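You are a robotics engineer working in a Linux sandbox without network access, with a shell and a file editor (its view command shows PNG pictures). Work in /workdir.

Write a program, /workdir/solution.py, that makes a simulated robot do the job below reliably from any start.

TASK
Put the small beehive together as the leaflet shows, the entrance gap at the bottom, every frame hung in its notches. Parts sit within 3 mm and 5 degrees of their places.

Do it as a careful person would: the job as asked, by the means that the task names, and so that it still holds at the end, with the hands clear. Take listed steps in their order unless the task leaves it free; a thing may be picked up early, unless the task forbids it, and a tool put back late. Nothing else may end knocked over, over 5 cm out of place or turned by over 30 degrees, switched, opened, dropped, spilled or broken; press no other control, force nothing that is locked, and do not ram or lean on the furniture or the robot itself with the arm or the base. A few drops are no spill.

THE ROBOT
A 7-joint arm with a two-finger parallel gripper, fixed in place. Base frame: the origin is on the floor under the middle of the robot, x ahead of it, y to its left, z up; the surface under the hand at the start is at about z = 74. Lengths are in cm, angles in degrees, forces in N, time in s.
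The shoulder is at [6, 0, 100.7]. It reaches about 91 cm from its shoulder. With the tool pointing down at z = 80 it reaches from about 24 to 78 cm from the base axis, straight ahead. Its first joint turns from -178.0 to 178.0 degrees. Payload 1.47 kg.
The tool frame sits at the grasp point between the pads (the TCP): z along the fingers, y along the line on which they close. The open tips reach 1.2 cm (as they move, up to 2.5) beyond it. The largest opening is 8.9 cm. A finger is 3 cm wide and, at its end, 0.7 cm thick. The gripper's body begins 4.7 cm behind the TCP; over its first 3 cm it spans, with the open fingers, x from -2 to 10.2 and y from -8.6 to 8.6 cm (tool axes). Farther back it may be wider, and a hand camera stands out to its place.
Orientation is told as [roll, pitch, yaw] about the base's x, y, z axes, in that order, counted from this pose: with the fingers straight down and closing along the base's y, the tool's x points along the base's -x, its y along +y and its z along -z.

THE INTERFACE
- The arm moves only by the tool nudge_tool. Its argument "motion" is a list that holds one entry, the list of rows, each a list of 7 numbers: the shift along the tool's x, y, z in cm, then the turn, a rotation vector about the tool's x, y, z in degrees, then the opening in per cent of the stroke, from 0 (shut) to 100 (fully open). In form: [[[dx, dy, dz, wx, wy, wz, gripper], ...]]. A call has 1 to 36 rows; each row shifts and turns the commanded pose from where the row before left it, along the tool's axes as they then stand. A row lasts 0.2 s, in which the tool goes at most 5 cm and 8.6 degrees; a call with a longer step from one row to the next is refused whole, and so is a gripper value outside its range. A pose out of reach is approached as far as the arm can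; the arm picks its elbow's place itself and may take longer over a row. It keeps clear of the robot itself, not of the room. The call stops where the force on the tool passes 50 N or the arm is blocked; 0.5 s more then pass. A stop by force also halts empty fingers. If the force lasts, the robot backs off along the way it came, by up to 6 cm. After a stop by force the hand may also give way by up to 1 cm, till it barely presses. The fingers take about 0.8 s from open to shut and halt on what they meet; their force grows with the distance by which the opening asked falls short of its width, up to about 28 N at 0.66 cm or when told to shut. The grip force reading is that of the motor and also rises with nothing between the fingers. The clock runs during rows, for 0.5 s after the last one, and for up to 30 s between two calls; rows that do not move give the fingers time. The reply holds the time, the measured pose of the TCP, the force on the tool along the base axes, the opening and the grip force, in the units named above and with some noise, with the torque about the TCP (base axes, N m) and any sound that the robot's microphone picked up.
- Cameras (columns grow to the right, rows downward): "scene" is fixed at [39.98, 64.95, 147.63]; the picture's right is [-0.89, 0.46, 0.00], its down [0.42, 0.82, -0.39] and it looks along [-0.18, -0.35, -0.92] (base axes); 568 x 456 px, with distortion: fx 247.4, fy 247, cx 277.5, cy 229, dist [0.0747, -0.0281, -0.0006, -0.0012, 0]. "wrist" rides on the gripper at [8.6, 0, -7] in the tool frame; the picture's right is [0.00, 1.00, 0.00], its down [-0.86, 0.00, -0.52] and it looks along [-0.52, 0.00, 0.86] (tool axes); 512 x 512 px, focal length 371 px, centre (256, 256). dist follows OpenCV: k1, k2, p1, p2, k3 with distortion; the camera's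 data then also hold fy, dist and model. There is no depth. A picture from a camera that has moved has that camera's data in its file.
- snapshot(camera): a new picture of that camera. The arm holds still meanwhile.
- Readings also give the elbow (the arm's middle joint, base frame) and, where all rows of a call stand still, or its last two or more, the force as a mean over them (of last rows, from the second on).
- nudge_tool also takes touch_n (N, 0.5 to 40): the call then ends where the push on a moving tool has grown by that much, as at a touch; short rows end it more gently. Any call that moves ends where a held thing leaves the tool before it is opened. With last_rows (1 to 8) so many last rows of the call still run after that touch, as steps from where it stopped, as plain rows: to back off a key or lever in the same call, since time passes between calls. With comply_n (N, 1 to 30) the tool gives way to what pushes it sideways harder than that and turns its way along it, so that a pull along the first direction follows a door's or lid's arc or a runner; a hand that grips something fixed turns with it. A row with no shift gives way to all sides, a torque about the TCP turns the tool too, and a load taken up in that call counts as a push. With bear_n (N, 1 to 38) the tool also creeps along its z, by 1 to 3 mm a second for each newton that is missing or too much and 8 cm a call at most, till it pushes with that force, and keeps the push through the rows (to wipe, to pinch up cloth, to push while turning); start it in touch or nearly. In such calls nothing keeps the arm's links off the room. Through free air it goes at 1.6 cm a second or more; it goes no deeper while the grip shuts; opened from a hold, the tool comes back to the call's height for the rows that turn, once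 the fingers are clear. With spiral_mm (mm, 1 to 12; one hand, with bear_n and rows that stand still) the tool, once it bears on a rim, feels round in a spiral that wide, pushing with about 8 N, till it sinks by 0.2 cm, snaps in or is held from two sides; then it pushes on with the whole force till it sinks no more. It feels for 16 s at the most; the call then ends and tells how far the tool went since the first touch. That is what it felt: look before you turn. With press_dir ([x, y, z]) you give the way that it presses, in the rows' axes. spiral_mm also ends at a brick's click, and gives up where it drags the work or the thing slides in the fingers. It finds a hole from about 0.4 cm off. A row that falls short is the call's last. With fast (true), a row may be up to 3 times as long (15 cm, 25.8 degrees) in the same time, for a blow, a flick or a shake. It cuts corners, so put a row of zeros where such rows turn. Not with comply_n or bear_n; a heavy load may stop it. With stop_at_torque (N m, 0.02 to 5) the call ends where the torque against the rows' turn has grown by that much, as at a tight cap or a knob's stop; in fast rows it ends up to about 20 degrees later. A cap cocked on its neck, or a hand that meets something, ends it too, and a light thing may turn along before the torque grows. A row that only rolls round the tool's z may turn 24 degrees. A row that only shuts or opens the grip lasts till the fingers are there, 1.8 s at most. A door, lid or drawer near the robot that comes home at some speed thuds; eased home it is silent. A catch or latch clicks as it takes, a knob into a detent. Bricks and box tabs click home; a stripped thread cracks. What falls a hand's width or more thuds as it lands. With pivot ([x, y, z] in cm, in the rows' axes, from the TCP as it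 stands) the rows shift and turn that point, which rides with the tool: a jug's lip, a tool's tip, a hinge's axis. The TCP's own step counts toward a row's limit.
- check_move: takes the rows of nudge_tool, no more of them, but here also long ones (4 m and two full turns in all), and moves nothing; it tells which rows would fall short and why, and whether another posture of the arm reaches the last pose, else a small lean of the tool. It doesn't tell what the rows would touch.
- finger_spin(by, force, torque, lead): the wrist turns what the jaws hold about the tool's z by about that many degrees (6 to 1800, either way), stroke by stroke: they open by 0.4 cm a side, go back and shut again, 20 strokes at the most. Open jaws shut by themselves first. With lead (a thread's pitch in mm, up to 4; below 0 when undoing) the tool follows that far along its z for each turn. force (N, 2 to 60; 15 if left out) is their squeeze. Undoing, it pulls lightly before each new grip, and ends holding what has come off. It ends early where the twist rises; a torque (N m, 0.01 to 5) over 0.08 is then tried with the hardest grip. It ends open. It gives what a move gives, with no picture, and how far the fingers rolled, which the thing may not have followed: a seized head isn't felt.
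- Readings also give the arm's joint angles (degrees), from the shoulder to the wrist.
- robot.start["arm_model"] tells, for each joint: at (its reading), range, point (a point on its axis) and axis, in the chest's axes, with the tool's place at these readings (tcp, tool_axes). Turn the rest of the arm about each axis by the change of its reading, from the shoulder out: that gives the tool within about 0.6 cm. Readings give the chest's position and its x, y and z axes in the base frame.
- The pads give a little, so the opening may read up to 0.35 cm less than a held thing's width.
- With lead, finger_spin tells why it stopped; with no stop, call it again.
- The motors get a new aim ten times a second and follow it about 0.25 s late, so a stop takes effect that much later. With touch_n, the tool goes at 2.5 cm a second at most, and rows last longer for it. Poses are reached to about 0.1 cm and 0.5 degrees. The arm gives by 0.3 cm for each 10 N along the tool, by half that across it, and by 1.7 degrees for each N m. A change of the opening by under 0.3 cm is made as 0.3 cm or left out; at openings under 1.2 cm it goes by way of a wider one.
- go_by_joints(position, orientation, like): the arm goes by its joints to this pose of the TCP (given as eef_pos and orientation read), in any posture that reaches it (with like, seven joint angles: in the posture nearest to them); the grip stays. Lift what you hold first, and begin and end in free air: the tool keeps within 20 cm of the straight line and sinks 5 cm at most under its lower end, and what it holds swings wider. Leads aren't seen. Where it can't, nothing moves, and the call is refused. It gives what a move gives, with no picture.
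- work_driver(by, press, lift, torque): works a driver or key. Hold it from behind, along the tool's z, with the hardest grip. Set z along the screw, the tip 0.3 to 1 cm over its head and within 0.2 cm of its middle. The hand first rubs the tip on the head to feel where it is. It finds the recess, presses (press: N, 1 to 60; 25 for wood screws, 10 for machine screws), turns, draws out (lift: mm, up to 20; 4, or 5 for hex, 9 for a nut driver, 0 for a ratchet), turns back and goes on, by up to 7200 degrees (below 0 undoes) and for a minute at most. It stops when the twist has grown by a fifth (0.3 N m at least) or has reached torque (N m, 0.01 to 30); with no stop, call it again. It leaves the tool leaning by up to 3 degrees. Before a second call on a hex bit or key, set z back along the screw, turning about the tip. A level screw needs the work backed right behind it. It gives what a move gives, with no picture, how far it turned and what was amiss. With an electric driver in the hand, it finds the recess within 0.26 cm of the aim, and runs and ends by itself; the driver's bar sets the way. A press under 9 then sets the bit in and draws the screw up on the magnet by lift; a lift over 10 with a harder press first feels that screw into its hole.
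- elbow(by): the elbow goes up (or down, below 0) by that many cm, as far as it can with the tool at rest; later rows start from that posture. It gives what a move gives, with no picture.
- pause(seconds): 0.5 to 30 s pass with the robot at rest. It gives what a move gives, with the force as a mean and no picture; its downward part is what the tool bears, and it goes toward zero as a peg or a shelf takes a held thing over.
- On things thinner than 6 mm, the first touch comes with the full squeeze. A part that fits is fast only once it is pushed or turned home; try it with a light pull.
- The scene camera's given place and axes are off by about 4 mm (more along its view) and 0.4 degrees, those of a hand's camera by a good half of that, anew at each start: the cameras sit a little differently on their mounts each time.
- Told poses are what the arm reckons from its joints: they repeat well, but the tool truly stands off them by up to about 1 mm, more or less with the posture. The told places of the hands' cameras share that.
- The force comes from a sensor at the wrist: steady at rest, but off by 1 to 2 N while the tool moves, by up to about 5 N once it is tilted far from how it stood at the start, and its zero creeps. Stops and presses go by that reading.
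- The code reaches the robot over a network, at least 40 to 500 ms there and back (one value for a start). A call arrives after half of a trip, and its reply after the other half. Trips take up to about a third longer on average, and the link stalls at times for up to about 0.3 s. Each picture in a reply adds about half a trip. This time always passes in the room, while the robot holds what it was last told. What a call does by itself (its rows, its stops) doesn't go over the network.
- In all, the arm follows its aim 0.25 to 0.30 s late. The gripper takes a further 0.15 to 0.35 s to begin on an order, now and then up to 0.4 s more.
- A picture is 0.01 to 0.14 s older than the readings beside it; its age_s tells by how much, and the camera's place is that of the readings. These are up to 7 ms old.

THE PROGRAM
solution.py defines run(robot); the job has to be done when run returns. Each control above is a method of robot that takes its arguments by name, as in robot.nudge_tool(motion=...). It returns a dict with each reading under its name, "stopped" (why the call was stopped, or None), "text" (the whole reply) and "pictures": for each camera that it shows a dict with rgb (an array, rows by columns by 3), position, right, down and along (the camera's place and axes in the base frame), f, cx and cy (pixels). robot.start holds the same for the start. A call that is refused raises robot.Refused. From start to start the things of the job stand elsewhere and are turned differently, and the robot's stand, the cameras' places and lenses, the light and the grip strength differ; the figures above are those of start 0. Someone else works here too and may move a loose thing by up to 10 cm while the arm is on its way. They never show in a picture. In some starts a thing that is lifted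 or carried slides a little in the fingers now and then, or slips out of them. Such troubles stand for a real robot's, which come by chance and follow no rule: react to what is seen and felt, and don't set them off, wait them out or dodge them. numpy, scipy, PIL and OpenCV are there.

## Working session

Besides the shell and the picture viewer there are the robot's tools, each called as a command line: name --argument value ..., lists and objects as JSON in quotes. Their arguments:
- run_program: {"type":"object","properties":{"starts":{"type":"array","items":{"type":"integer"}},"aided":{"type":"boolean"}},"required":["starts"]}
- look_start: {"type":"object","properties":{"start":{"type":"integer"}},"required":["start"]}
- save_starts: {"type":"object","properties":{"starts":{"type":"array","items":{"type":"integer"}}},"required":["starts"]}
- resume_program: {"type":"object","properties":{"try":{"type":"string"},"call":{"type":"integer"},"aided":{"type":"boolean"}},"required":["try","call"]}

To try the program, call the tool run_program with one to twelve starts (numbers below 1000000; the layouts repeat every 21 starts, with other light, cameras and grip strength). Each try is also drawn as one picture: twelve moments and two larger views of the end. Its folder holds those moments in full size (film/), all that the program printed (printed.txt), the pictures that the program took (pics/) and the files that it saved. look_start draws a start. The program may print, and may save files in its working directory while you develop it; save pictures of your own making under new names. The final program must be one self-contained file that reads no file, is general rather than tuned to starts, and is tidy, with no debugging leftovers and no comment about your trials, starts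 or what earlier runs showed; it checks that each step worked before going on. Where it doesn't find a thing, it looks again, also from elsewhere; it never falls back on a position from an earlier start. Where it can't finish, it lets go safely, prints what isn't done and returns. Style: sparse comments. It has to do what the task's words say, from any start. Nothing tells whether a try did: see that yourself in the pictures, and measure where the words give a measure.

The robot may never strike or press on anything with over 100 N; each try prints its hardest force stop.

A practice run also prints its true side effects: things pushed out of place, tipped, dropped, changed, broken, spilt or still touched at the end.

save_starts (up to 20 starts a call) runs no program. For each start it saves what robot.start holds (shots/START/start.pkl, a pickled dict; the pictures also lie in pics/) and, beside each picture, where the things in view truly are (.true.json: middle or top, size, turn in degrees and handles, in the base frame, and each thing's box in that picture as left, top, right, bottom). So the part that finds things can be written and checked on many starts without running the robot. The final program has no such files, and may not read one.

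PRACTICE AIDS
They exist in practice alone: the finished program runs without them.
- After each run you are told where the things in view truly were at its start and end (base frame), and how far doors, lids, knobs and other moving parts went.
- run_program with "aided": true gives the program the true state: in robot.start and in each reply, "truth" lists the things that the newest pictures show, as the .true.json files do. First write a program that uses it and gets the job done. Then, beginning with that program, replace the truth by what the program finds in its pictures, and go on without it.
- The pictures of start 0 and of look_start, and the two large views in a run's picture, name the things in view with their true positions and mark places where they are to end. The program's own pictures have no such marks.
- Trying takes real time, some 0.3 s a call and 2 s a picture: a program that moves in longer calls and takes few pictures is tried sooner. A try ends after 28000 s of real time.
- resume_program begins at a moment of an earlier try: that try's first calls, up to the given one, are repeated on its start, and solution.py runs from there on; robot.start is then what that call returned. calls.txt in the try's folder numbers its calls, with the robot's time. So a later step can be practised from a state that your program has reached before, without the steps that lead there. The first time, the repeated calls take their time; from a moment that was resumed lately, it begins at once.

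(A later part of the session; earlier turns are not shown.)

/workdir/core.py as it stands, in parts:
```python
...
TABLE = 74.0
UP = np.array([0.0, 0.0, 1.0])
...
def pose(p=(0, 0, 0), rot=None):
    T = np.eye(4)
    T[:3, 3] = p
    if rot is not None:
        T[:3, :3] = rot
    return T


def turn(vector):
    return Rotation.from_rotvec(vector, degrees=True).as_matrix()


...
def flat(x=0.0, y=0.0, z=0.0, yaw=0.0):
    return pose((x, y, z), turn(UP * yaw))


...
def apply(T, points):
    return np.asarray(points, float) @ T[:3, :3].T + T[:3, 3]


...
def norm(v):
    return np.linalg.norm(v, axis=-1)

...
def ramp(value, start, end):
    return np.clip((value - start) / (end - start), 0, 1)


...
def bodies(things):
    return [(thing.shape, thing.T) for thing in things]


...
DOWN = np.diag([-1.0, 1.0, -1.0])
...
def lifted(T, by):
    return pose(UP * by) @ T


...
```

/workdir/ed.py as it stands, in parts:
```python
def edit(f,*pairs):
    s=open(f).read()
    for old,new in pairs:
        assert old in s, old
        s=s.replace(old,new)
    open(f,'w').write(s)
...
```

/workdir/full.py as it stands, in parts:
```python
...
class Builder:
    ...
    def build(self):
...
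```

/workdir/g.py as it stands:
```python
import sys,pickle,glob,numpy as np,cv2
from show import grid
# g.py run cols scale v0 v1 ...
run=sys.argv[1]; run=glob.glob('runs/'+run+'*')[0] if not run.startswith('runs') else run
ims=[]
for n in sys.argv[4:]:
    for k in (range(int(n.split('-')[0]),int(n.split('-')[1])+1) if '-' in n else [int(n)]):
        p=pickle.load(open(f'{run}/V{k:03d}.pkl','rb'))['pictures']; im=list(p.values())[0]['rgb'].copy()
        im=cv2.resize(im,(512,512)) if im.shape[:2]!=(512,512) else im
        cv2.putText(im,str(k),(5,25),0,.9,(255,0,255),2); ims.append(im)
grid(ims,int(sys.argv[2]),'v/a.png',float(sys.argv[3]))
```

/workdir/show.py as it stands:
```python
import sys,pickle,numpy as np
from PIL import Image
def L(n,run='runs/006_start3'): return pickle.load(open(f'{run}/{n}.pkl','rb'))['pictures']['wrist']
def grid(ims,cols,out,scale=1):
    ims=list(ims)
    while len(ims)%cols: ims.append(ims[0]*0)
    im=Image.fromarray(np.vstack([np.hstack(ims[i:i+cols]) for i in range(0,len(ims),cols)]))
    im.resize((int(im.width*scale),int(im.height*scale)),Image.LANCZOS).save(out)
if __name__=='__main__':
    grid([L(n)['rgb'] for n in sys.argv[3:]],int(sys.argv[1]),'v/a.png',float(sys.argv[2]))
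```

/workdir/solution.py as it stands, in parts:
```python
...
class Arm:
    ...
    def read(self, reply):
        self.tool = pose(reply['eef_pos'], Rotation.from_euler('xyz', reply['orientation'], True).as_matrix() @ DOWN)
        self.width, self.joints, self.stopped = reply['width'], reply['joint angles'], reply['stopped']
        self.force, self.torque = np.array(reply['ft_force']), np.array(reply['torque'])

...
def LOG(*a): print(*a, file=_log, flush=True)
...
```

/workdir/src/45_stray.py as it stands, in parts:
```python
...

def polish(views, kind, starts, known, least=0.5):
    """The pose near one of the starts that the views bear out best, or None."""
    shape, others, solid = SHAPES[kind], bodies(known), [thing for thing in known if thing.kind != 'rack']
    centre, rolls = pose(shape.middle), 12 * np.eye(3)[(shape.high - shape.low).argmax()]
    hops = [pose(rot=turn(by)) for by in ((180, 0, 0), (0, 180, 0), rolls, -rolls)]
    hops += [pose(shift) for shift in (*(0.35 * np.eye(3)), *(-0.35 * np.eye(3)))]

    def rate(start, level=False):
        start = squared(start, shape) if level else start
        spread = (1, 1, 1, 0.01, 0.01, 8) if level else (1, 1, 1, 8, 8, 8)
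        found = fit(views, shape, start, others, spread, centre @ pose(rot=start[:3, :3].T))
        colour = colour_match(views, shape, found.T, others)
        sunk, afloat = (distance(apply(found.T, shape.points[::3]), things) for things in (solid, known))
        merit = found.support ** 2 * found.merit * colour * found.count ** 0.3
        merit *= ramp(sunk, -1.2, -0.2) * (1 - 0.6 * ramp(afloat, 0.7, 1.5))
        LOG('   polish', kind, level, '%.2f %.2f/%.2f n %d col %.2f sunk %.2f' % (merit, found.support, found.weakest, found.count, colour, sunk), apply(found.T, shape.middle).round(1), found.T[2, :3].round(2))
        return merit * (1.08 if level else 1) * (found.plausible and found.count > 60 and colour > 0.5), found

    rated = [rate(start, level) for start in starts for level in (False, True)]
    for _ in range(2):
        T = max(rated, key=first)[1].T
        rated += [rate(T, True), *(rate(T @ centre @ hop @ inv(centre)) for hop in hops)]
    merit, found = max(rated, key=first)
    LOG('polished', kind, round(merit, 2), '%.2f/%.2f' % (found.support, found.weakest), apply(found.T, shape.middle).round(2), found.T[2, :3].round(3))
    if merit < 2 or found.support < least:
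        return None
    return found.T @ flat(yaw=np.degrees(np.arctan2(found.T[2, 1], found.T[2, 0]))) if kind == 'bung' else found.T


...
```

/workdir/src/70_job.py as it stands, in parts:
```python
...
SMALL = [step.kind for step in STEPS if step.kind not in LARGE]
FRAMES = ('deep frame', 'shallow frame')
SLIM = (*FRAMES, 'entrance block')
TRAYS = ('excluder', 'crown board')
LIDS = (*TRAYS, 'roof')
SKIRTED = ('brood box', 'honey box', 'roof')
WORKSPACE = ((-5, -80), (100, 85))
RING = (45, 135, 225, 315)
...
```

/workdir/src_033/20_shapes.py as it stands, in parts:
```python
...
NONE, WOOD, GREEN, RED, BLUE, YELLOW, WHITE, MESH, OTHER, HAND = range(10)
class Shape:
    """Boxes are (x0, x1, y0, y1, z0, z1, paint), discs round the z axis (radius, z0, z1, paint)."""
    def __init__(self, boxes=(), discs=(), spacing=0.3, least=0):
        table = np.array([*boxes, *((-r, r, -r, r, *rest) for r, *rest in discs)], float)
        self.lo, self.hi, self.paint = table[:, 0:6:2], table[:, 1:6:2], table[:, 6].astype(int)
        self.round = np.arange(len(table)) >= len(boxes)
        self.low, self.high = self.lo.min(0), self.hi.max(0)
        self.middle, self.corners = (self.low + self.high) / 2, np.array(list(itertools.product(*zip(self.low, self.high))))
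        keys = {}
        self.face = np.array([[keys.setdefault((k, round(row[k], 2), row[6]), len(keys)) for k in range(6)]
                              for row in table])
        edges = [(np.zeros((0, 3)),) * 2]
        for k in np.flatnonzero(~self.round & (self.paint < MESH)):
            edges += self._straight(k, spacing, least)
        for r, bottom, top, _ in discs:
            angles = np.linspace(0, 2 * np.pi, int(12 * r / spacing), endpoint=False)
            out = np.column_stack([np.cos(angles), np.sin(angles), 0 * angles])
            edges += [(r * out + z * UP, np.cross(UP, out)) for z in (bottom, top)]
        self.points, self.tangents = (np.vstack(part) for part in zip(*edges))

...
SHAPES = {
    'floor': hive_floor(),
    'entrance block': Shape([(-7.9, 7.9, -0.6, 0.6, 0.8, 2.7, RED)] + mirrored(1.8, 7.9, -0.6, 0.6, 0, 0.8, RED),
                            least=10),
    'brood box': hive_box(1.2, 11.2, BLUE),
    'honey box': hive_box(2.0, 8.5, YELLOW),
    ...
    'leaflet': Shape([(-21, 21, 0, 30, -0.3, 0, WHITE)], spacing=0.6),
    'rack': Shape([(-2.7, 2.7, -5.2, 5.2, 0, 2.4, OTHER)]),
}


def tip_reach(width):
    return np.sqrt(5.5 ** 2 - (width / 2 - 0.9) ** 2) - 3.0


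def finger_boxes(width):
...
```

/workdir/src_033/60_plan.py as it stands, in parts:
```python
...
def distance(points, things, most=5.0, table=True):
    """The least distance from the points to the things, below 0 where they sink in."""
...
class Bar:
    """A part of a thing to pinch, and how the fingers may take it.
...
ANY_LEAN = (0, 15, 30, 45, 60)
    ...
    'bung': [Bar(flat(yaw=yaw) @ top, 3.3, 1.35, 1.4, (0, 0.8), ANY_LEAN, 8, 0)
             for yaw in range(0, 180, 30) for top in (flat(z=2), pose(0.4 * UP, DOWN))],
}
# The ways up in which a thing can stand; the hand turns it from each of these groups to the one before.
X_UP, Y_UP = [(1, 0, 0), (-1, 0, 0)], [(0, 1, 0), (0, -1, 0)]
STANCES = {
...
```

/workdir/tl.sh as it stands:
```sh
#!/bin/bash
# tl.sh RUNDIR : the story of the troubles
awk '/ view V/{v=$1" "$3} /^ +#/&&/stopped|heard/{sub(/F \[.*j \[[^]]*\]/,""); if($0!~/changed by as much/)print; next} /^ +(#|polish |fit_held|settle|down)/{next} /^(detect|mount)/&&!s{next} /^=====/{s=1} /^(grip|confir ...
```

View /workdir/runs/034_start52/film.png

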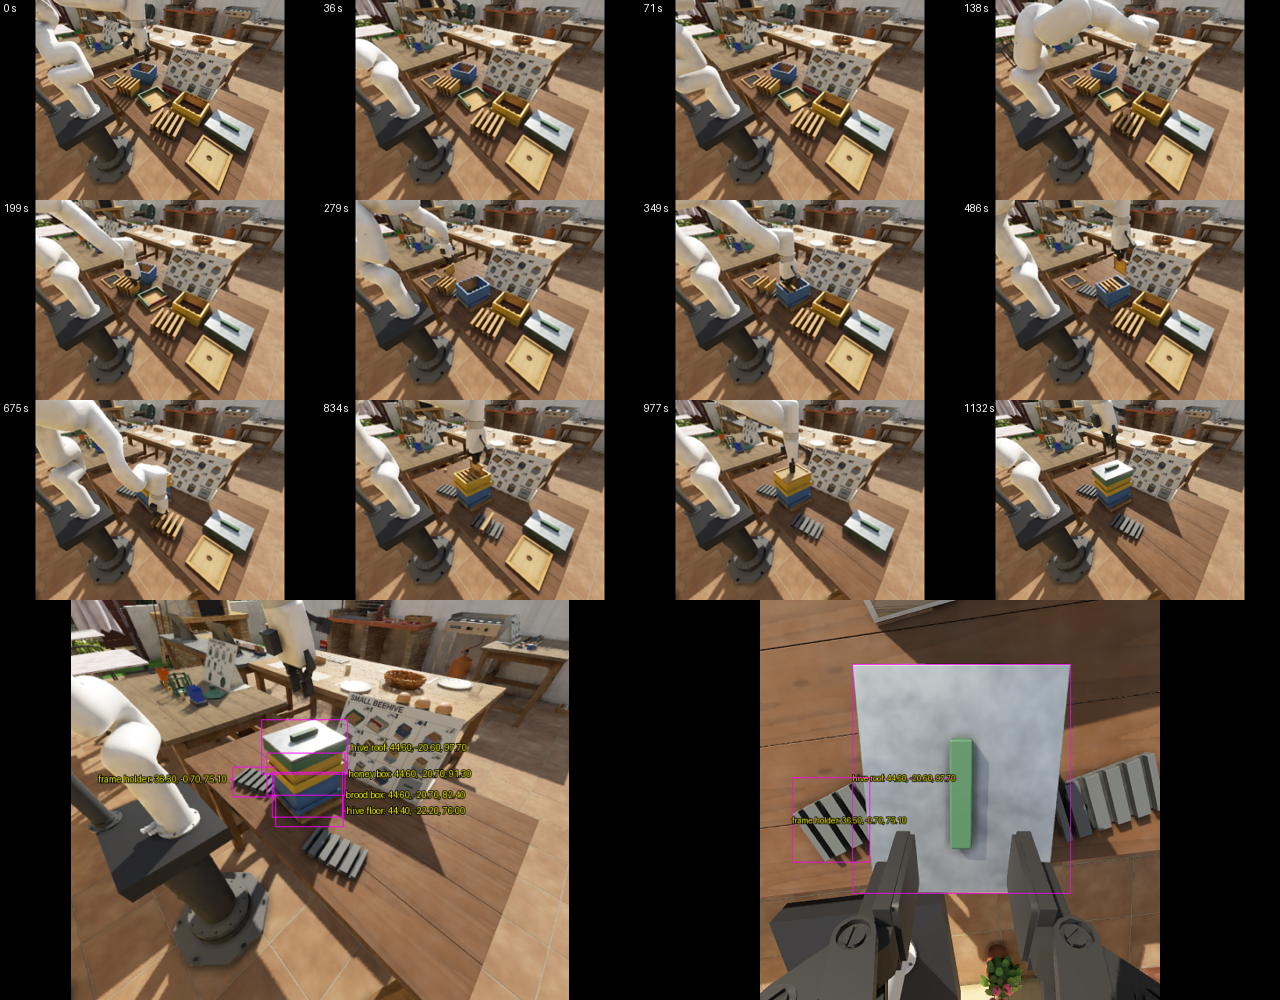

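```bash
cd /workdir; ./tl.sh 033_start3 150 | tail -22; grep -n "polish crown" runs/033_start3/log.txt | sort -k5 -n -r | head -8 | cut -c1-160; cat ov.py; tail -5 runs/033_start3/printed.txt
```

```text
[#726 V141] TROUBLE no crown board was found
[#726 V141] ===== crown board (0, 0, 21.6)
[#787 V154] polished crown board 2.74 0.60/0.50 [ 31.23 -39.45  76.06] [ 0.069 -0.118  0.991]
[#804 V158] polished crown board 0.0 0.79/0.77 [ 31.31 -39.44  75.86] [ 0.169 -0.168  0.971]
[#804 V158] polished crown board 2.13 0.66/0.60 [ 31.22 -39.39  76.21] [ 0.163 -0.12   0.979]
   #814 nudge 1 1399.1 [26.54, -34.04, 77.75] [-6.9, -9.5, 39.4]  ['mean force: [-0.89, 0.68, 5.15]', 'stops so far: 1, the hardest at 50 N', 'stopped
[#808 V159] TROUBLE the fingers missed the crown board
[#833 V163] polished crown board 0.0 0.81/0.81 [ 30.86 -39.49  75.75] [ 0.222 -0.176  0.959]
[#833 V163] polished crown board 1.38 0.55/0.55 [ 30.7  -39.49  76.41] [ 0.137 -0.173  0.975]
[#833 V163] ===== crown board (0, 0, 21.6)
[#893 V176] polished crown board 1.69 0.58/0.40 [ 30.75 -39.54  76.29] [-0. -0. -1.]
[#893 V176] TROUBLE no crown board was found
[#893 V176] ===== crown board (0, 0, 21.6)
[#954 V189] polished crown board 1.3 0.50/0.40 [ 30.72 -39.53  76.2 ] [-0.  0. -1.]
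[#954 V189] TROUBLE no crown board was found
[#954 V189] ===== crown board (0, 0, 21.6)
[#1015 V202] polished crown board 1.68 0.55/0.49 [ 30.78 -39.48  76.33] [ 0.  0. -1.]
[#1015 V202] TROUBLE no crown board was found
[#1015 V202] ===== crown board (0, 0, 21.6)
[#1076 V215] polished crown board 1.86 0.58/0.46 [ 30.72 -39.53  76.28] [ 0.  0. -1.]
[#1076 V215] TROUBLE no crown board was found
[#1076 V215] cpu 286
999:   polish crown board False 0.00 0.77/0.73 n 929 col 0.87 sunk -1.49 [ 31.3 -39.5  75.8] [ 0.17 -0.17  0.97]
998:   polish crown board False 0.00 0.75/0.74 n 828 col 0.87 sunk -1.57 [ 31.3 -39.4  75.8] [ 0.17 -0.18  0.97]
997:   polish crown board False 0.00 0.64/0.63 n 971 col 0.87 sunk -1.40 [ 31.3 -39.5  75.8] [ 0.17 -0.16  0.97]
996:   polish crown board False 0.00 0.90/0.78 n 579 col 0.86 sunk -1.48 [ 31.3 -39.5  75.8] [-0.17 -0.17 -0.97]
995:   polish crown board False 0.00 0.91/0.79 n 585 col 0.86 sunk -1.48 [ 31.3 -39.5  75.8] [ 0.17  0.17 -0.97]
994:   polish crown board True 1.05 0.45/0.39 n 1013 col 0.79 sunk 1.50 [ 31.2 -39.5  76.1] [ 0. -0.  1.]
993:   polish crown board True 1.09 0.45/0.39 n 1032 col 0.79 sunk 1.45 [ 31.2 -39.5  76. ] [ 0. -0.  1.]
992:   polish crown board False 0.00 0.78/0.73 n 936 col 0.87 sunk -1.50 [ 31.3 -39.5  75.8] [ 0.17 -0.17  0.97]
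from dims import *
import glob
# ov.py RUN cols scale n n ... : magenta = after, cyan = before
def fits(run): return pickle.load(open(run+'/fits.pkl','rb'))
def dots(im,v,s,T,others,col,sc):
    pts,_=clean_edges(v,s,T,others)
    for u in outline(v,s,T,pts)[1]: cv2.circle(im,tuple(np.round(((u+.5)*sc-.5)*8).astype(int)),8,col,-1,cv2.LINE_AA,3)
if __name__=='__main__':
    run=sorted(glob.glob('runs/'+sys.argv[1]+'*'))[0]; F=fits(run); ims=[]
    for n in map(int,sys.argv[4:]):
        fs=[f for f in F if f['n']==n]; v=load(n,run,fs[0]['mount'] if fs else np.eye(4))
        im=cv2.resize(v.rgb.astype(np.uint8),None,fx=2,fy=2,interpolation=cv2.INTER_CUBIC)
        for f in fs:
            o=[(SHAPES[k],T) for k,T in f['others']]
            dots(im,v,SHAPES[f['kind']],f['before'],o,(0,255,255),2); dots(im,v,SHAPES[f['kind']],f['after'],o,(255,0,255),2)
        cv2.putText(im,str(n),(5,35),0,1.2,(255,0,255),2); ims.append(im)
    grid(ims,int(sys.argv[2]),'v/a.png',float(sys.argv[3]))
Stopped: no crown board was found. Not put in place: crown board, bung, roof
```

```bash
cd /workdir; ./tl.sh 033_start6 140 | sed -n '/PRACTICE/,$p' | head -70
```

```text
[#419 V077] PRACTICE SLIP
[#419 V077] TROUBLE the way was cut short (practice slip)
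[#419 V077] DROPPED excluder [ 5.1 49.2 96.3]
[#444 V081] polished excluder 0.0 0.16/0.14 [10.68 53.37 74.  ] [0.034 0.099 0.995]
[#444 V081] detect excluder 2.03 [ 6.88 51.31 73.98] 136.5
[#444 V081] ===== excluder (0, 0, 14.0)
[#469 V086] touch [0.01, -0.01, -0.02, 0.08, -0.17, 0.08] [0.0, 0.3, 0.5] [0.01, -0.06, -0.01]
[#475 V087] check excluder [0.04, 0.07, -0.08, 0.07, -0.01, 0.01] ok
[#475 V087] ===== honey box (0, 0, 13.1)
[#485 V089] PRACTICE SLIP
[#485 V089] TROUBLE the way was cut short (practice slip)
[#485 V089] DROPPED honey box [ 66.8  19.3 101.2]
[#509 V093] polished honey box 0.0 0.11/0.10 [70.6  24.98 83.31] [-0.002  0.017  1.   ]
[#509 V093] polished honey box 12.78 0.91/0.90 [67.78 17.19 79.32] [ 0.002 -0.135  0.991]
[#526 V097] ===== honey box (0, 0, 13.1)
[#549 V102] touch [0.07, -0.05, 0.12, -0.24, -0.04, -0.2] [-1.1, -2.2, -2.0] [-0.11, 0.08, 0.0]
[#554 V103] check honey box [0.09, -0.04, 0.01, 0.02, -0.0, -0.21] ok
[#554 V103] ===== shallow frame (-6, 0, 15.7)
[#578 V108] touch [0.02, 0.03, 0.84, 0.21, -0.18, -0.06] [-0.2, -0.1, 0.5] [-0.01, 0.02, 0.0]
[#578 V108] tap 0.06 
[#578 V108] ===== shallow frame (-3, 0, 15.7)
[#587 V109] TROUBLE the shallow frame is not where it was
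[#606 V113] polished shallow frame 0.0 0.61/0.03 [55.9  10.84 77.58] [-0.004 -0.003  1.   ]
[#606 V113] detect shallow frame 0.84 [57.97  4.41 74.61] 106.5
[#606 V113] detect shallow frame 0.49 [54.13 10.32 74.61] 105.9
[#606 V113] polished shallow frame 0.0 0.33/0.31 [56.36  7.1  75.21] [ 0.036 -0.008 -0.999]
[#606 V113] ===== shallow frame (-3, 0, 15.7)
[#630 V118] touch [-0.02, -0.09, 0.03, -0.07, 0.19, 0.02] [-0.1, -0.1, 0.4] [0.01, -0.03, 0.0]
[#630 V118] tap 0.03 
[#630 V118] ===== shallow frame (0, 0, 15.7)
[#640 V119] TROUBLE the fingers did not get down beside the shallow frame
[#662 V123] polished shallow frame 4.86 0.76/0.76 [57.75  4.35 77.45] [-0.004  0.018  1.   ]
[#662 V123] ===== shallow frame (0, 0, 15.7)
[#685 V128] touch [-0.01, -0.01, 0.02, -0.07, -0.06, -0.04] [0.0, -0.2, 0.0] [0.02, 0.0, -0.01]
[#685 V128] tap 0.03 
[#685 V128] ===== shallow frame (3, 0, 15.7)
[#694 V129] TROUBLE the fingers did not get down beside the shallow frame
[#716 V133] polished shallow frame 4.63 0.75/0.70 [58.1   5.01 77.52] [0.103 0.013 0.995]
[#716 V133] ===== shallow frame (3, 0, 15.7)
[#720 V134] TROUBLE the fingers did not get down beside the shallow frame
[#742 V138] polished shallow frame 4.91 0.78/0.68 [58.56  5.3  77.53] [-0.033  0.012  0.999]
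[#742 V138] ===== shallow frame (3, 0, 15.7)
[#746 V139] TROUBLE the fingers did not get down beside the shallow frame
[#768 V143] polished shallow frame 5.43 0.79/0.84 [58.68  5.47 77.52] [-0.004  0.011  1.002]
[#768 V143] ===== shallow frame (3, 0, 15.7)
[#772 V144] TROUBLE the fingers did not get down beside the shallow frame
[#795 V148] polished shallow frame 0.0 0.73/0.79 [59.32  5.77 77.57] [ 0.046 -0.043  1.33 ]
[#795 V148] polished shallow frame 5.66 0.80/0.80 [58.36  8.2  77.59] [ 0.32  -0.022  0.947]
[#795 V148] ===== shallow frame (3, 0, 15.7)
[#800 V149] TROUBLE the fingers did not get down beside the shallow frame
[#824 V153] polished shallow frame 8.59 0.91/0.92 [58.37  8.21 77.55] [ 0.319 -0.012  0.948]
[#824 V153] ===== shallow frame (3, 0, 15.7)
[#828 V154] TROUBLE the fingers did not get down beside the shallow frame
[#851 V158] polished shallow frame 6.58 0.84/0.83 [58.35  8.19 77.61] [ 0.312 -0.01   0.95 ]
[#851 V158] ===== shallow frame (3, 0, 15.7)
[#856 V159] TROUBLE the fingers did not get down beside the shallow frame
[#880 V163] polished shallow frame 6.39 0.83/0.82 [58.34  8.19 77.64] [ 0.309 -0.005  0.951]
[#880 V163] ===== shallow frame (3, 0, 15.7)
[#885 V164] TROUBLE the fingers did not get down beside the shallow frame
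[#909 V168] polished shallow frame 5.02 0.91/0.86 [57.91  8.05 77.29] [ 0.303 -0.097  0.991]
[#909 V168] ===== shallow frame (3, 0, 15.7)
[#913 V169] TROUBLE the shallow frame is not where it was
[#913 V169] cpu 160
```

```bash
cd /workdir; python g.py runs/033_start6 4 0.62 110-113 129-132 154-157; grep "truly" -A0 runs/033_start6/*.txt | head -3 | cut -c1-200; ls runs/033_start6 | grep -v pkl
```

```text
calls.txt
film
film.png
log.txt
pics
printed.txt
solution.py
```

View /workdir/v/a.png

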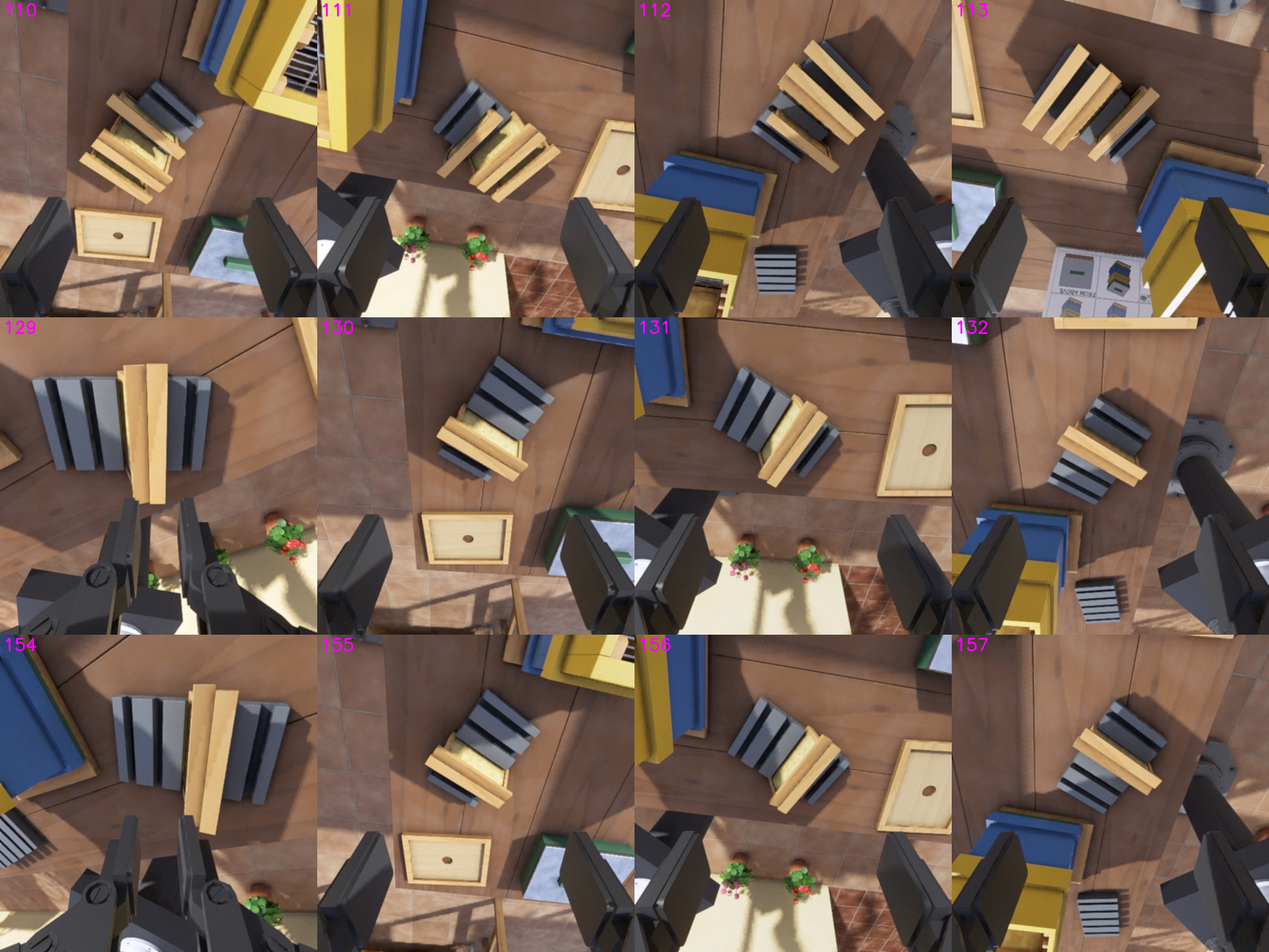

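```bash
cd /workdir; cp -r src src_034; cat > /tmp/e2.py <<'EOF'
from ed import edit, between
edit('src/20_shapes.py',
 ("""    'rack': Shape([(-2.7, 2.7, -5.2, 5.2, 0, 2.4, OTHER)]),
}
""", """    'rack': Shape([(-2.7, 2.7, -5.2, 5.2, 0, 2.4, OTHER)]),
}
FRAMES = ('deep frame', 'shallow frame')
SLIM = (*FRAMES, 'entrance block')
TRAYS = ('excluder', 'crown board')
LIDS = (*TRAYS, 'roof')
SKIRTED = ('brood box', 'honey box', 'roof')
"""),
 ("""        self.middle, self.corners = (self.low + self.high) / 2, np.array(list(itertools.product(*zip(self.low, self.high))))
""", """        self.middle = (self.low + self.high) / 2
        self.corners = np.array(list(itertools.product(*zip(self.low, self.high))))
"""))
edit('src/70_job.py',
 ("""FRAMES = ('deep frame', 'shallow frame')
SLIM = (*FRAMES, 'entrance block')
TRAYS = ('excluder', 'crown board')
LIDS = (*TRAYS, 'roof')
SKIRTED = ('brood box', 'honey box', 'roof')
""", ""))
edit('src/45_stray.py',
 ("""def polish(views, kind, starts, known, least=0.5):
    \"\"\"The pose near one of the starts that the views bear out best, or None.\"\"\"
    shape, others, solid = SHAPES[kind], bodies(known), [thing for thing in known if thing.kind != 'rack']
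""", """def credibility(kind, T, known):
    \"\"\"How well a thing could rest so: not sunk into the table or another thing, and not in mid-air.\"\"\"
    points, middle = apply(T, SHAPES[kind].points[::3]), apply(T, SHAPES[kind].middle)
    lowest = points[norm((points - middle)[:, :2]) < 7.5, 2].min(initial=middle[2])
    sunk = min(distance(points, [thing for thing in known if thing.kind != 'rack'], table=False), lowest - TABLE)
    afloat = ramp(distance(points, known), 0.7, 1.5)
    return ramp(sunk, -1.2, -0.2) * (1 - 0.6 * afloat) * (0.5 if kind in TRAYS and T[2, 2] < 0 else 1)


def polish(views, kind, starts, known, least=0.5):
    \"\"\"The pose near one of the starts that the views bear out best, or None.\"\"\"
    shape, others = SHAPES[kind], bodies(known)
"""),
 ("""        sunk, afloat = (distance(apply(found.T, shape.points[::3]), things) for things in (solid, known))
        merit = found.support ** 2 * found.merit * colour * found.count ** 0.3
        merit *= ramp(sunk, -1.2, -0.2) * (1 - 0.6 * ramp(afloat, 0.7, 1.5))
""", """        merit = found.support ** 2 * found.merit * colour * found.count ** 0.3 * credibility(kind, found.T, known)
"""),
 ("'%.2f %.2f/%.2f n %d col %.2f sunk %.2f' % (merit, found.support, found.weakest, found.count, colour, sunk)", "'%.2f %.2f/%.2f n %d col %.2f cred %.2f' % (merit, found.support, found.weakest, found.count, colour, credibility(kind, found.T, known))"),
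 ("""    hops = [pose(rot=turn(by)) for by in ((180, 0, 0), (0, 180, 0), rolls, -rolls)]
""", """    flips = [pose(rot=turn(by)) for by in ((180, 0, 0), (0, 180, 0))]
    hops = [*flips, pose(rot=turn(rolls)), pose(rot=turn(-rolls))]
    hops += [lifted(flip, -1.8) for flip in flips if kind == 'roof']
"""))
edit('src/60_plan.py',
 ("""             for yaw in range(0, 180, 30) for top in (flat(z=2), pose(0.4 * UP, DOWN))],
}""", """             for yaw in range(0, 180, 30) for top in (flat(z=2), pose(0.4 * UP, DOWN))],
    'roof': [Bar(flat(z=6), 1.6, 1.7, 1.8, (0, 1.5), (45, 60), 8, 0),
             *(Bar(pose((0, y, 0), DOWN), 0.47, 3.0, 2.0, (0, 3, 6), ANY_LEAN, 8, 0, 1.6) for y in (-7.92, 7.92))],
}"""),
 ("""[-UP]],
}""", """[-UP]],
    'roof': [[UP], X_UP, [-UP]],
}"""))
EOF
PYTHONPATH=. python /tmp/e2.py; ./build.sh; cat t27.py; cat t24.py | head -60
```

```text
# block dropped anywhere along its way: how often does the ladder succeed?
from t9 import *
rng=np.random.default_rng(int(sys.argv[1])); kind=sys.argv[2]
ups={'entrance block':[(0,1,0),(0,-1,0),(0,0,-1),(0,0,1)],'bung':[(0,0,-1),(1,0,0),(0,0,1)]}.get(kind,[(0,0,1)])
for s in map(int,sys.argv[3:]):
    for n in range(3):
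        up=ups[rng.integers(len(ups))]
        b=setup(s); step=[st for st in STEPS if st.kind==kind][-1]
        for st in STEPS[:STEPS.index(step)]:
            t=b.loose(st.kind)[0]; t.T=b.goal(st); t.placed=st
        th=b.loose(kind)[0]; qa=to_polar(th.T@pose(rot=DOWN)); qb=to_polar(b.goal(step)@pose(rot=DOWN)); y0=yaw_of(th.T)
        for _ in range(500):
            p=from_polar(qa+(qb-qa)*rng.random())[:2,3]+rng.normal(size=2)*4
            th.T=flat(*p,TABLE,rng.random()*360)@resting(th.shape,np.array(up))
            if distance(apply(th.T,th.shape.points),b.others(th),table=False)>0.05 and not b.on_hive(th) and not any(overlap(th,o)>.9 for o in b.others(th)): break
        out.clear(); t0=time.time()
        for _ in range(5):
            try: b.fit_in(step); break
            except Trouble as e: pass
        else: out.append('FAIL')
        print(s,up,'r%.0f'%radius(np.r_[p,0]),'%.0fs'%(time.time()-t0),' '.join(out),flush=True)
from t9 import *
cases=[('entrance block',(0,1,0)),('entrance block',(0,0,-1)),('deep frame',(1,0,0)),('shallow frame',(1,0,0)),('bung',(0,0,-1)),('bung',(1,0,0)),('brood box',(0,1,0)),('honey box',(1,0,0))]
rng=np.random.default_rng(int(sys.argv[1]))
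for s in map(int,sys.argv[2:]):
    for kind,up in cases:
        b=setup(s); step=[st for st in STEPS if st.kind==kind][-1]
        for st in STEPS[:STEPS.index(step)]:
            t=b.loose(st.kind)[0]; t.T=b.goal(st); t.placed=st
        th=b.loose(kind)[0]; a=th.T[:2,3].copy(); h=b.goal(step)[:2,3]
        for _ in range(500):
            p=a+(h-a)*rng.random()+rng.normal(size=2)*5
            th.T=flat(*p,TABLE,rng.random()*360)@resting(th.shape,np.array(up))
            if distance(apply(th.T,th.shape.points),b.others(th),table=False)>0.1 and not b.on_hive(th) and 30<radius(th.T[:3,3])<75: break
        out.clear(); t0=time.time()
        for _ in range(4):
            try: b.fit_in(step); break
            except Trouble as e: pass
        else: out.append('FAIL')
        print(s,kind,up,'r%.0f'%radius(np.r_[p,0]),'%.0fs'%(time.time()-t0),' '.join(out),flush=True)
```

```bash
cd /workdir; sed -i "s/'bung':\[(0,0,-1),(1,0,0),(0,0,1)\]}/'bung':[(0,0,-1),(1,0,0),(0,0,1)],'roof':[(0,0,-1),(0,0,-1),(1,0,0)]}/" t27.py; timeout 550 python t27.py 1 roof 0 1 2 3 4 5 2>&1 | cut -c1-200
```

```text
0 (0, 0, -1) r72 7s [roof 16L45S>L45 d30 upx] [roof 7L45>L45 d6 upz] 1
0 (0, 0, -1) r85 139s [shove] [roof 21L30S>L30 d3 upz] [roof 10L15S>L15 d4 upz] [roof 10L15S>L15 d0 upz] [roof 10L15S>L15 d0 upz] [roof 10L15S>L15 d0 upz] [roof 10L15S>L15 d0 upz] [roof 10L15S>L15 d0 
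0 (0, 0, -1) r79 18s [roof 11L15S>L15 d3 upz] [roof 10L15S>L15 d3 upz] [roof 16L45S>L45 d19 upx] [roof 7L45>L45 d4 upz] 3L15
1 (1, 0, 0) r79 1s [drag 11 c4] [roof 14L46>L45 d6 upz] 2L15
1 (0, 0, -1) r80 6s [roof 16L45S>L45 d10 upx] [roof 12L45>L45 d9 upz] 2L15
1 (0, 0, -1) r84 3s [shove] [shove] [shove] [shove] [shove] FAIL
2 (1, 0, 0) r83 2s [roof 8L45>L45 d15 upz] 2
2 (0, 0, -1) r69 6s [roof 16L30S>L60 d11 upx] [roof 15L45>L45 d7 upz] 0
2 (1, 0, 0) r80 14s [roof 24L60S>L60 d9 upx] [drag 11 c3] [roof 16L46S>L45 d5 upx] [roof 15L45>L45 d7 upz] 0
3 (1, 0, 0) r58 7s [shove] [shove] [roof 14L45>L45 d29 upz] 2
3 (1, 0, 0) r66 4s [shove] [roof 8L45>L45 d6 upz] 3
3 (1, 0, 0) r73 2s [drag 8 c3] [roof 16L45>L45 d6 upz] 1
4 (1, 0, 0) r73 13s [roof 27L45S>L45 d16 upz] [roof 15L45S>L45 d21 upx] [drag 11 c3] [drag 11 c3] [drag 11 c3] [drag 11 c4] 11L53
4 (0, 0, -1) r80 8s [roof 15L45S>L45 d17 upx] [roof 6L45>L45 d6 upz] 2
4 (0, 0, -1) r76 219s [roof 9S>L0 d3 upz] [roof 10S>L0 d0 upz] [roof 10S>L0 d0 upz] [roof 10S>L0 d0 upz] [roof 10S>L0 d0 upz] [roof 10S>L0 d0 upz] [roof 10S>L0 d0 upz] [roof 10S>L0 d0 upz] [roof 10S>L
5 (0, 0, -1) r74 10s [roof 19L30S>L60 d4 upx] [roof 20L45>L45 d6 upz] 2L15
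5 (0, 0, -1) r73 16s [roof 8S>L0 d5 upz] [roof 19L30S>L60 d2 upx] [roof 19L45>L45 d6 upz] 2L15
5 (0, 0, -1) r78 9s [roof 15L45S>L45 d9 upx] [roof 19L45>L45 d6 upz] 2L15
```

```bash
cd /workdir; cat > mkfinal.sh <<'EOF'
#!/bin/bash
# mkfinal.sh : the clean build, without the LOG lines
cd /workdir; ./build.sh; grep -v '^ *LOG(' full.py > solution.py; python -m py_compile solution.py && awk 'length>120{print FILENAME": "FNR": "length": "$0}' solution.py; grep -n LOG solution.py
EOF
chmod +x mkfinal.sh; cat build.sh; ./mkfinal.sh
```

```text
#!/bin/bash
cd /workdir; cat src/[1-8]*.py > core.py; cat src/[1-9]*.py > full.py
solution.py: 438: 126:     return moves[edge_scores(view, edge_field(view, 1.5), shape.points[edges], shape.tangents[edges], moves @ T).argmax()] @ T
solution.py: 830: 121:     return [float(a) for a in (azimuth(w + SHOULDER), second, 0, fourth, 0, 180 - second - fourth - outward, 180 - q[3])]
solution.py: 1108: 125:     if (tips := distance(apply(T, hand_points(opening)[0]), things)) < 0.03 or (body := body_room(T, opening, things)) < 0.4:
solution.py: 1226: 123:         spots = (spot.T for spot in spots if best_move(ways, {0: spot.T}, CLEARANCE, others)[1] and leads_on(spot, number))
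solution.py: 1434: 121:         self.table = cv2.convexHull(np.vstack([footprint(thing) for thing in self.others(*self.loose('leaflet'))]))[:, 0]
solution.py: 1492: 129:         stack = sorted((thing for thing in self.things if thing.placed and thing.kind in LARGE), key=lambda thing: thing.T[2, 3])
solution.py: 1520: 134:                 covered = any(other.placed and other.kind in SKIRTED and top_of(other)[2] > top_of(thing)[2] for other in self.things)
solution.py: 1548: 122:         found = max(self.fit_held(view, JUST_GRIPPED, *offsets), self.fit_held(view, JUST_GRIPPED), key=lambda f: f.merit)
solution.py: 1837: 124:             not self.on_hive(thing), tilt_of(thing.T) < 3, choose_grip(thing, self.goals(step), step.lift, self.things)[0]))
```

```bash
cd /workdir; cat > lint.py <<'EOF'
import ast, re, builtins, collections
src = open('solution.py').read(); tree = ast.parse(src)
top = set()
for n in tree.body:
    if isinstance(n, (ast.FunctionDef, ast.ClassDef)): top.add(n.name)
    elif isinstance(n, ast.Assign):
        for t in n.targets: top |= {m.id for m in ast.walk(t) if isinstance(m, ast.Name)}
    elif isinstance(n, (ast.Import, ast.ImportFrom)): top |= {(a.asname or a.name) for a in n.names}
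loads = collections.Counter(m.id for m in ast.walk(tree) if isinstance(m, ast.Name) and isinstance(m.ctx, ast.Load))
attrs = collections.Counter(m.attr for m in ast.walk(tree) if isinstance(m, ast.Attribute) and isinstance(m.ctx, ast.Load))
print('unused top:', [t for t in top if not loads[t] and t != 'run'])
print('unused attrs:', {m.attr for m in ast.walk(tree) if isinstance(m, ast.Attribute) and isinstance(m.ctx, ast.Store) and not attrs[m.attr]})
for c in tree.body:
    fs = [c] if isinstance(c, ast.FunctionDef) else [f for f in c.body if isinstance(f, ast.FunctionDef)] if isinstance(c, ast.ClassDef) else []
    for f in fs:
        if f is not c and not attrs[f.name] and not f.name.startswith('__'): print('unused method', f.name)
        stores = {m.id for m in ast.walk(f) if isinstance(m, ast.Name) and isinstance(m.ctx, ast.Store)} | {a.arg for a in ast.walk(f) if isinstance(a, ast.arg)}
        stores |= {m.name for m in ast.walk(f) if isinstance(m, ast.FunctionDef) and m is not f} | {m.name for m in ast.walk(f) if isinstance(m, ast.ExceptHandler) and m.name}
        used = {m.id for m in ast.walk(f) if isinstance(m, ast.Name) and isinstance(m.ctx, ast.Load)}
        if s := (stores & top) | (stores & set(dir(builtins)) - {'_'}): print('shadow', f.name, s)
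        if s := stores - used - {'_', 'self'}: print('unused local', f.name, s)
        if s := used - stores - top - set(dir(builtins)): print('UNDEFINED', f.name, s)
EOF
python lint.py
```

```text
unused top: []
unused attrs: {'torque', 'force'}
shadow cast {'first', 'bodies'}
shadow clean_edges {'bodies'}
shadow mount_error {'bodies'}
shadow from_above {'bodies'}
shadow overlap {'first'}
shadow pointing {'distance'}
shadow spare_reach {'distance'}
shadow views_of {'distance'}
shadow sweep_table {'distance'}
shadow measure_grip {'first'}
unused local measure_grip {'first'}
shadow look_round {'distance'}
unused local build {'trouble'}
```

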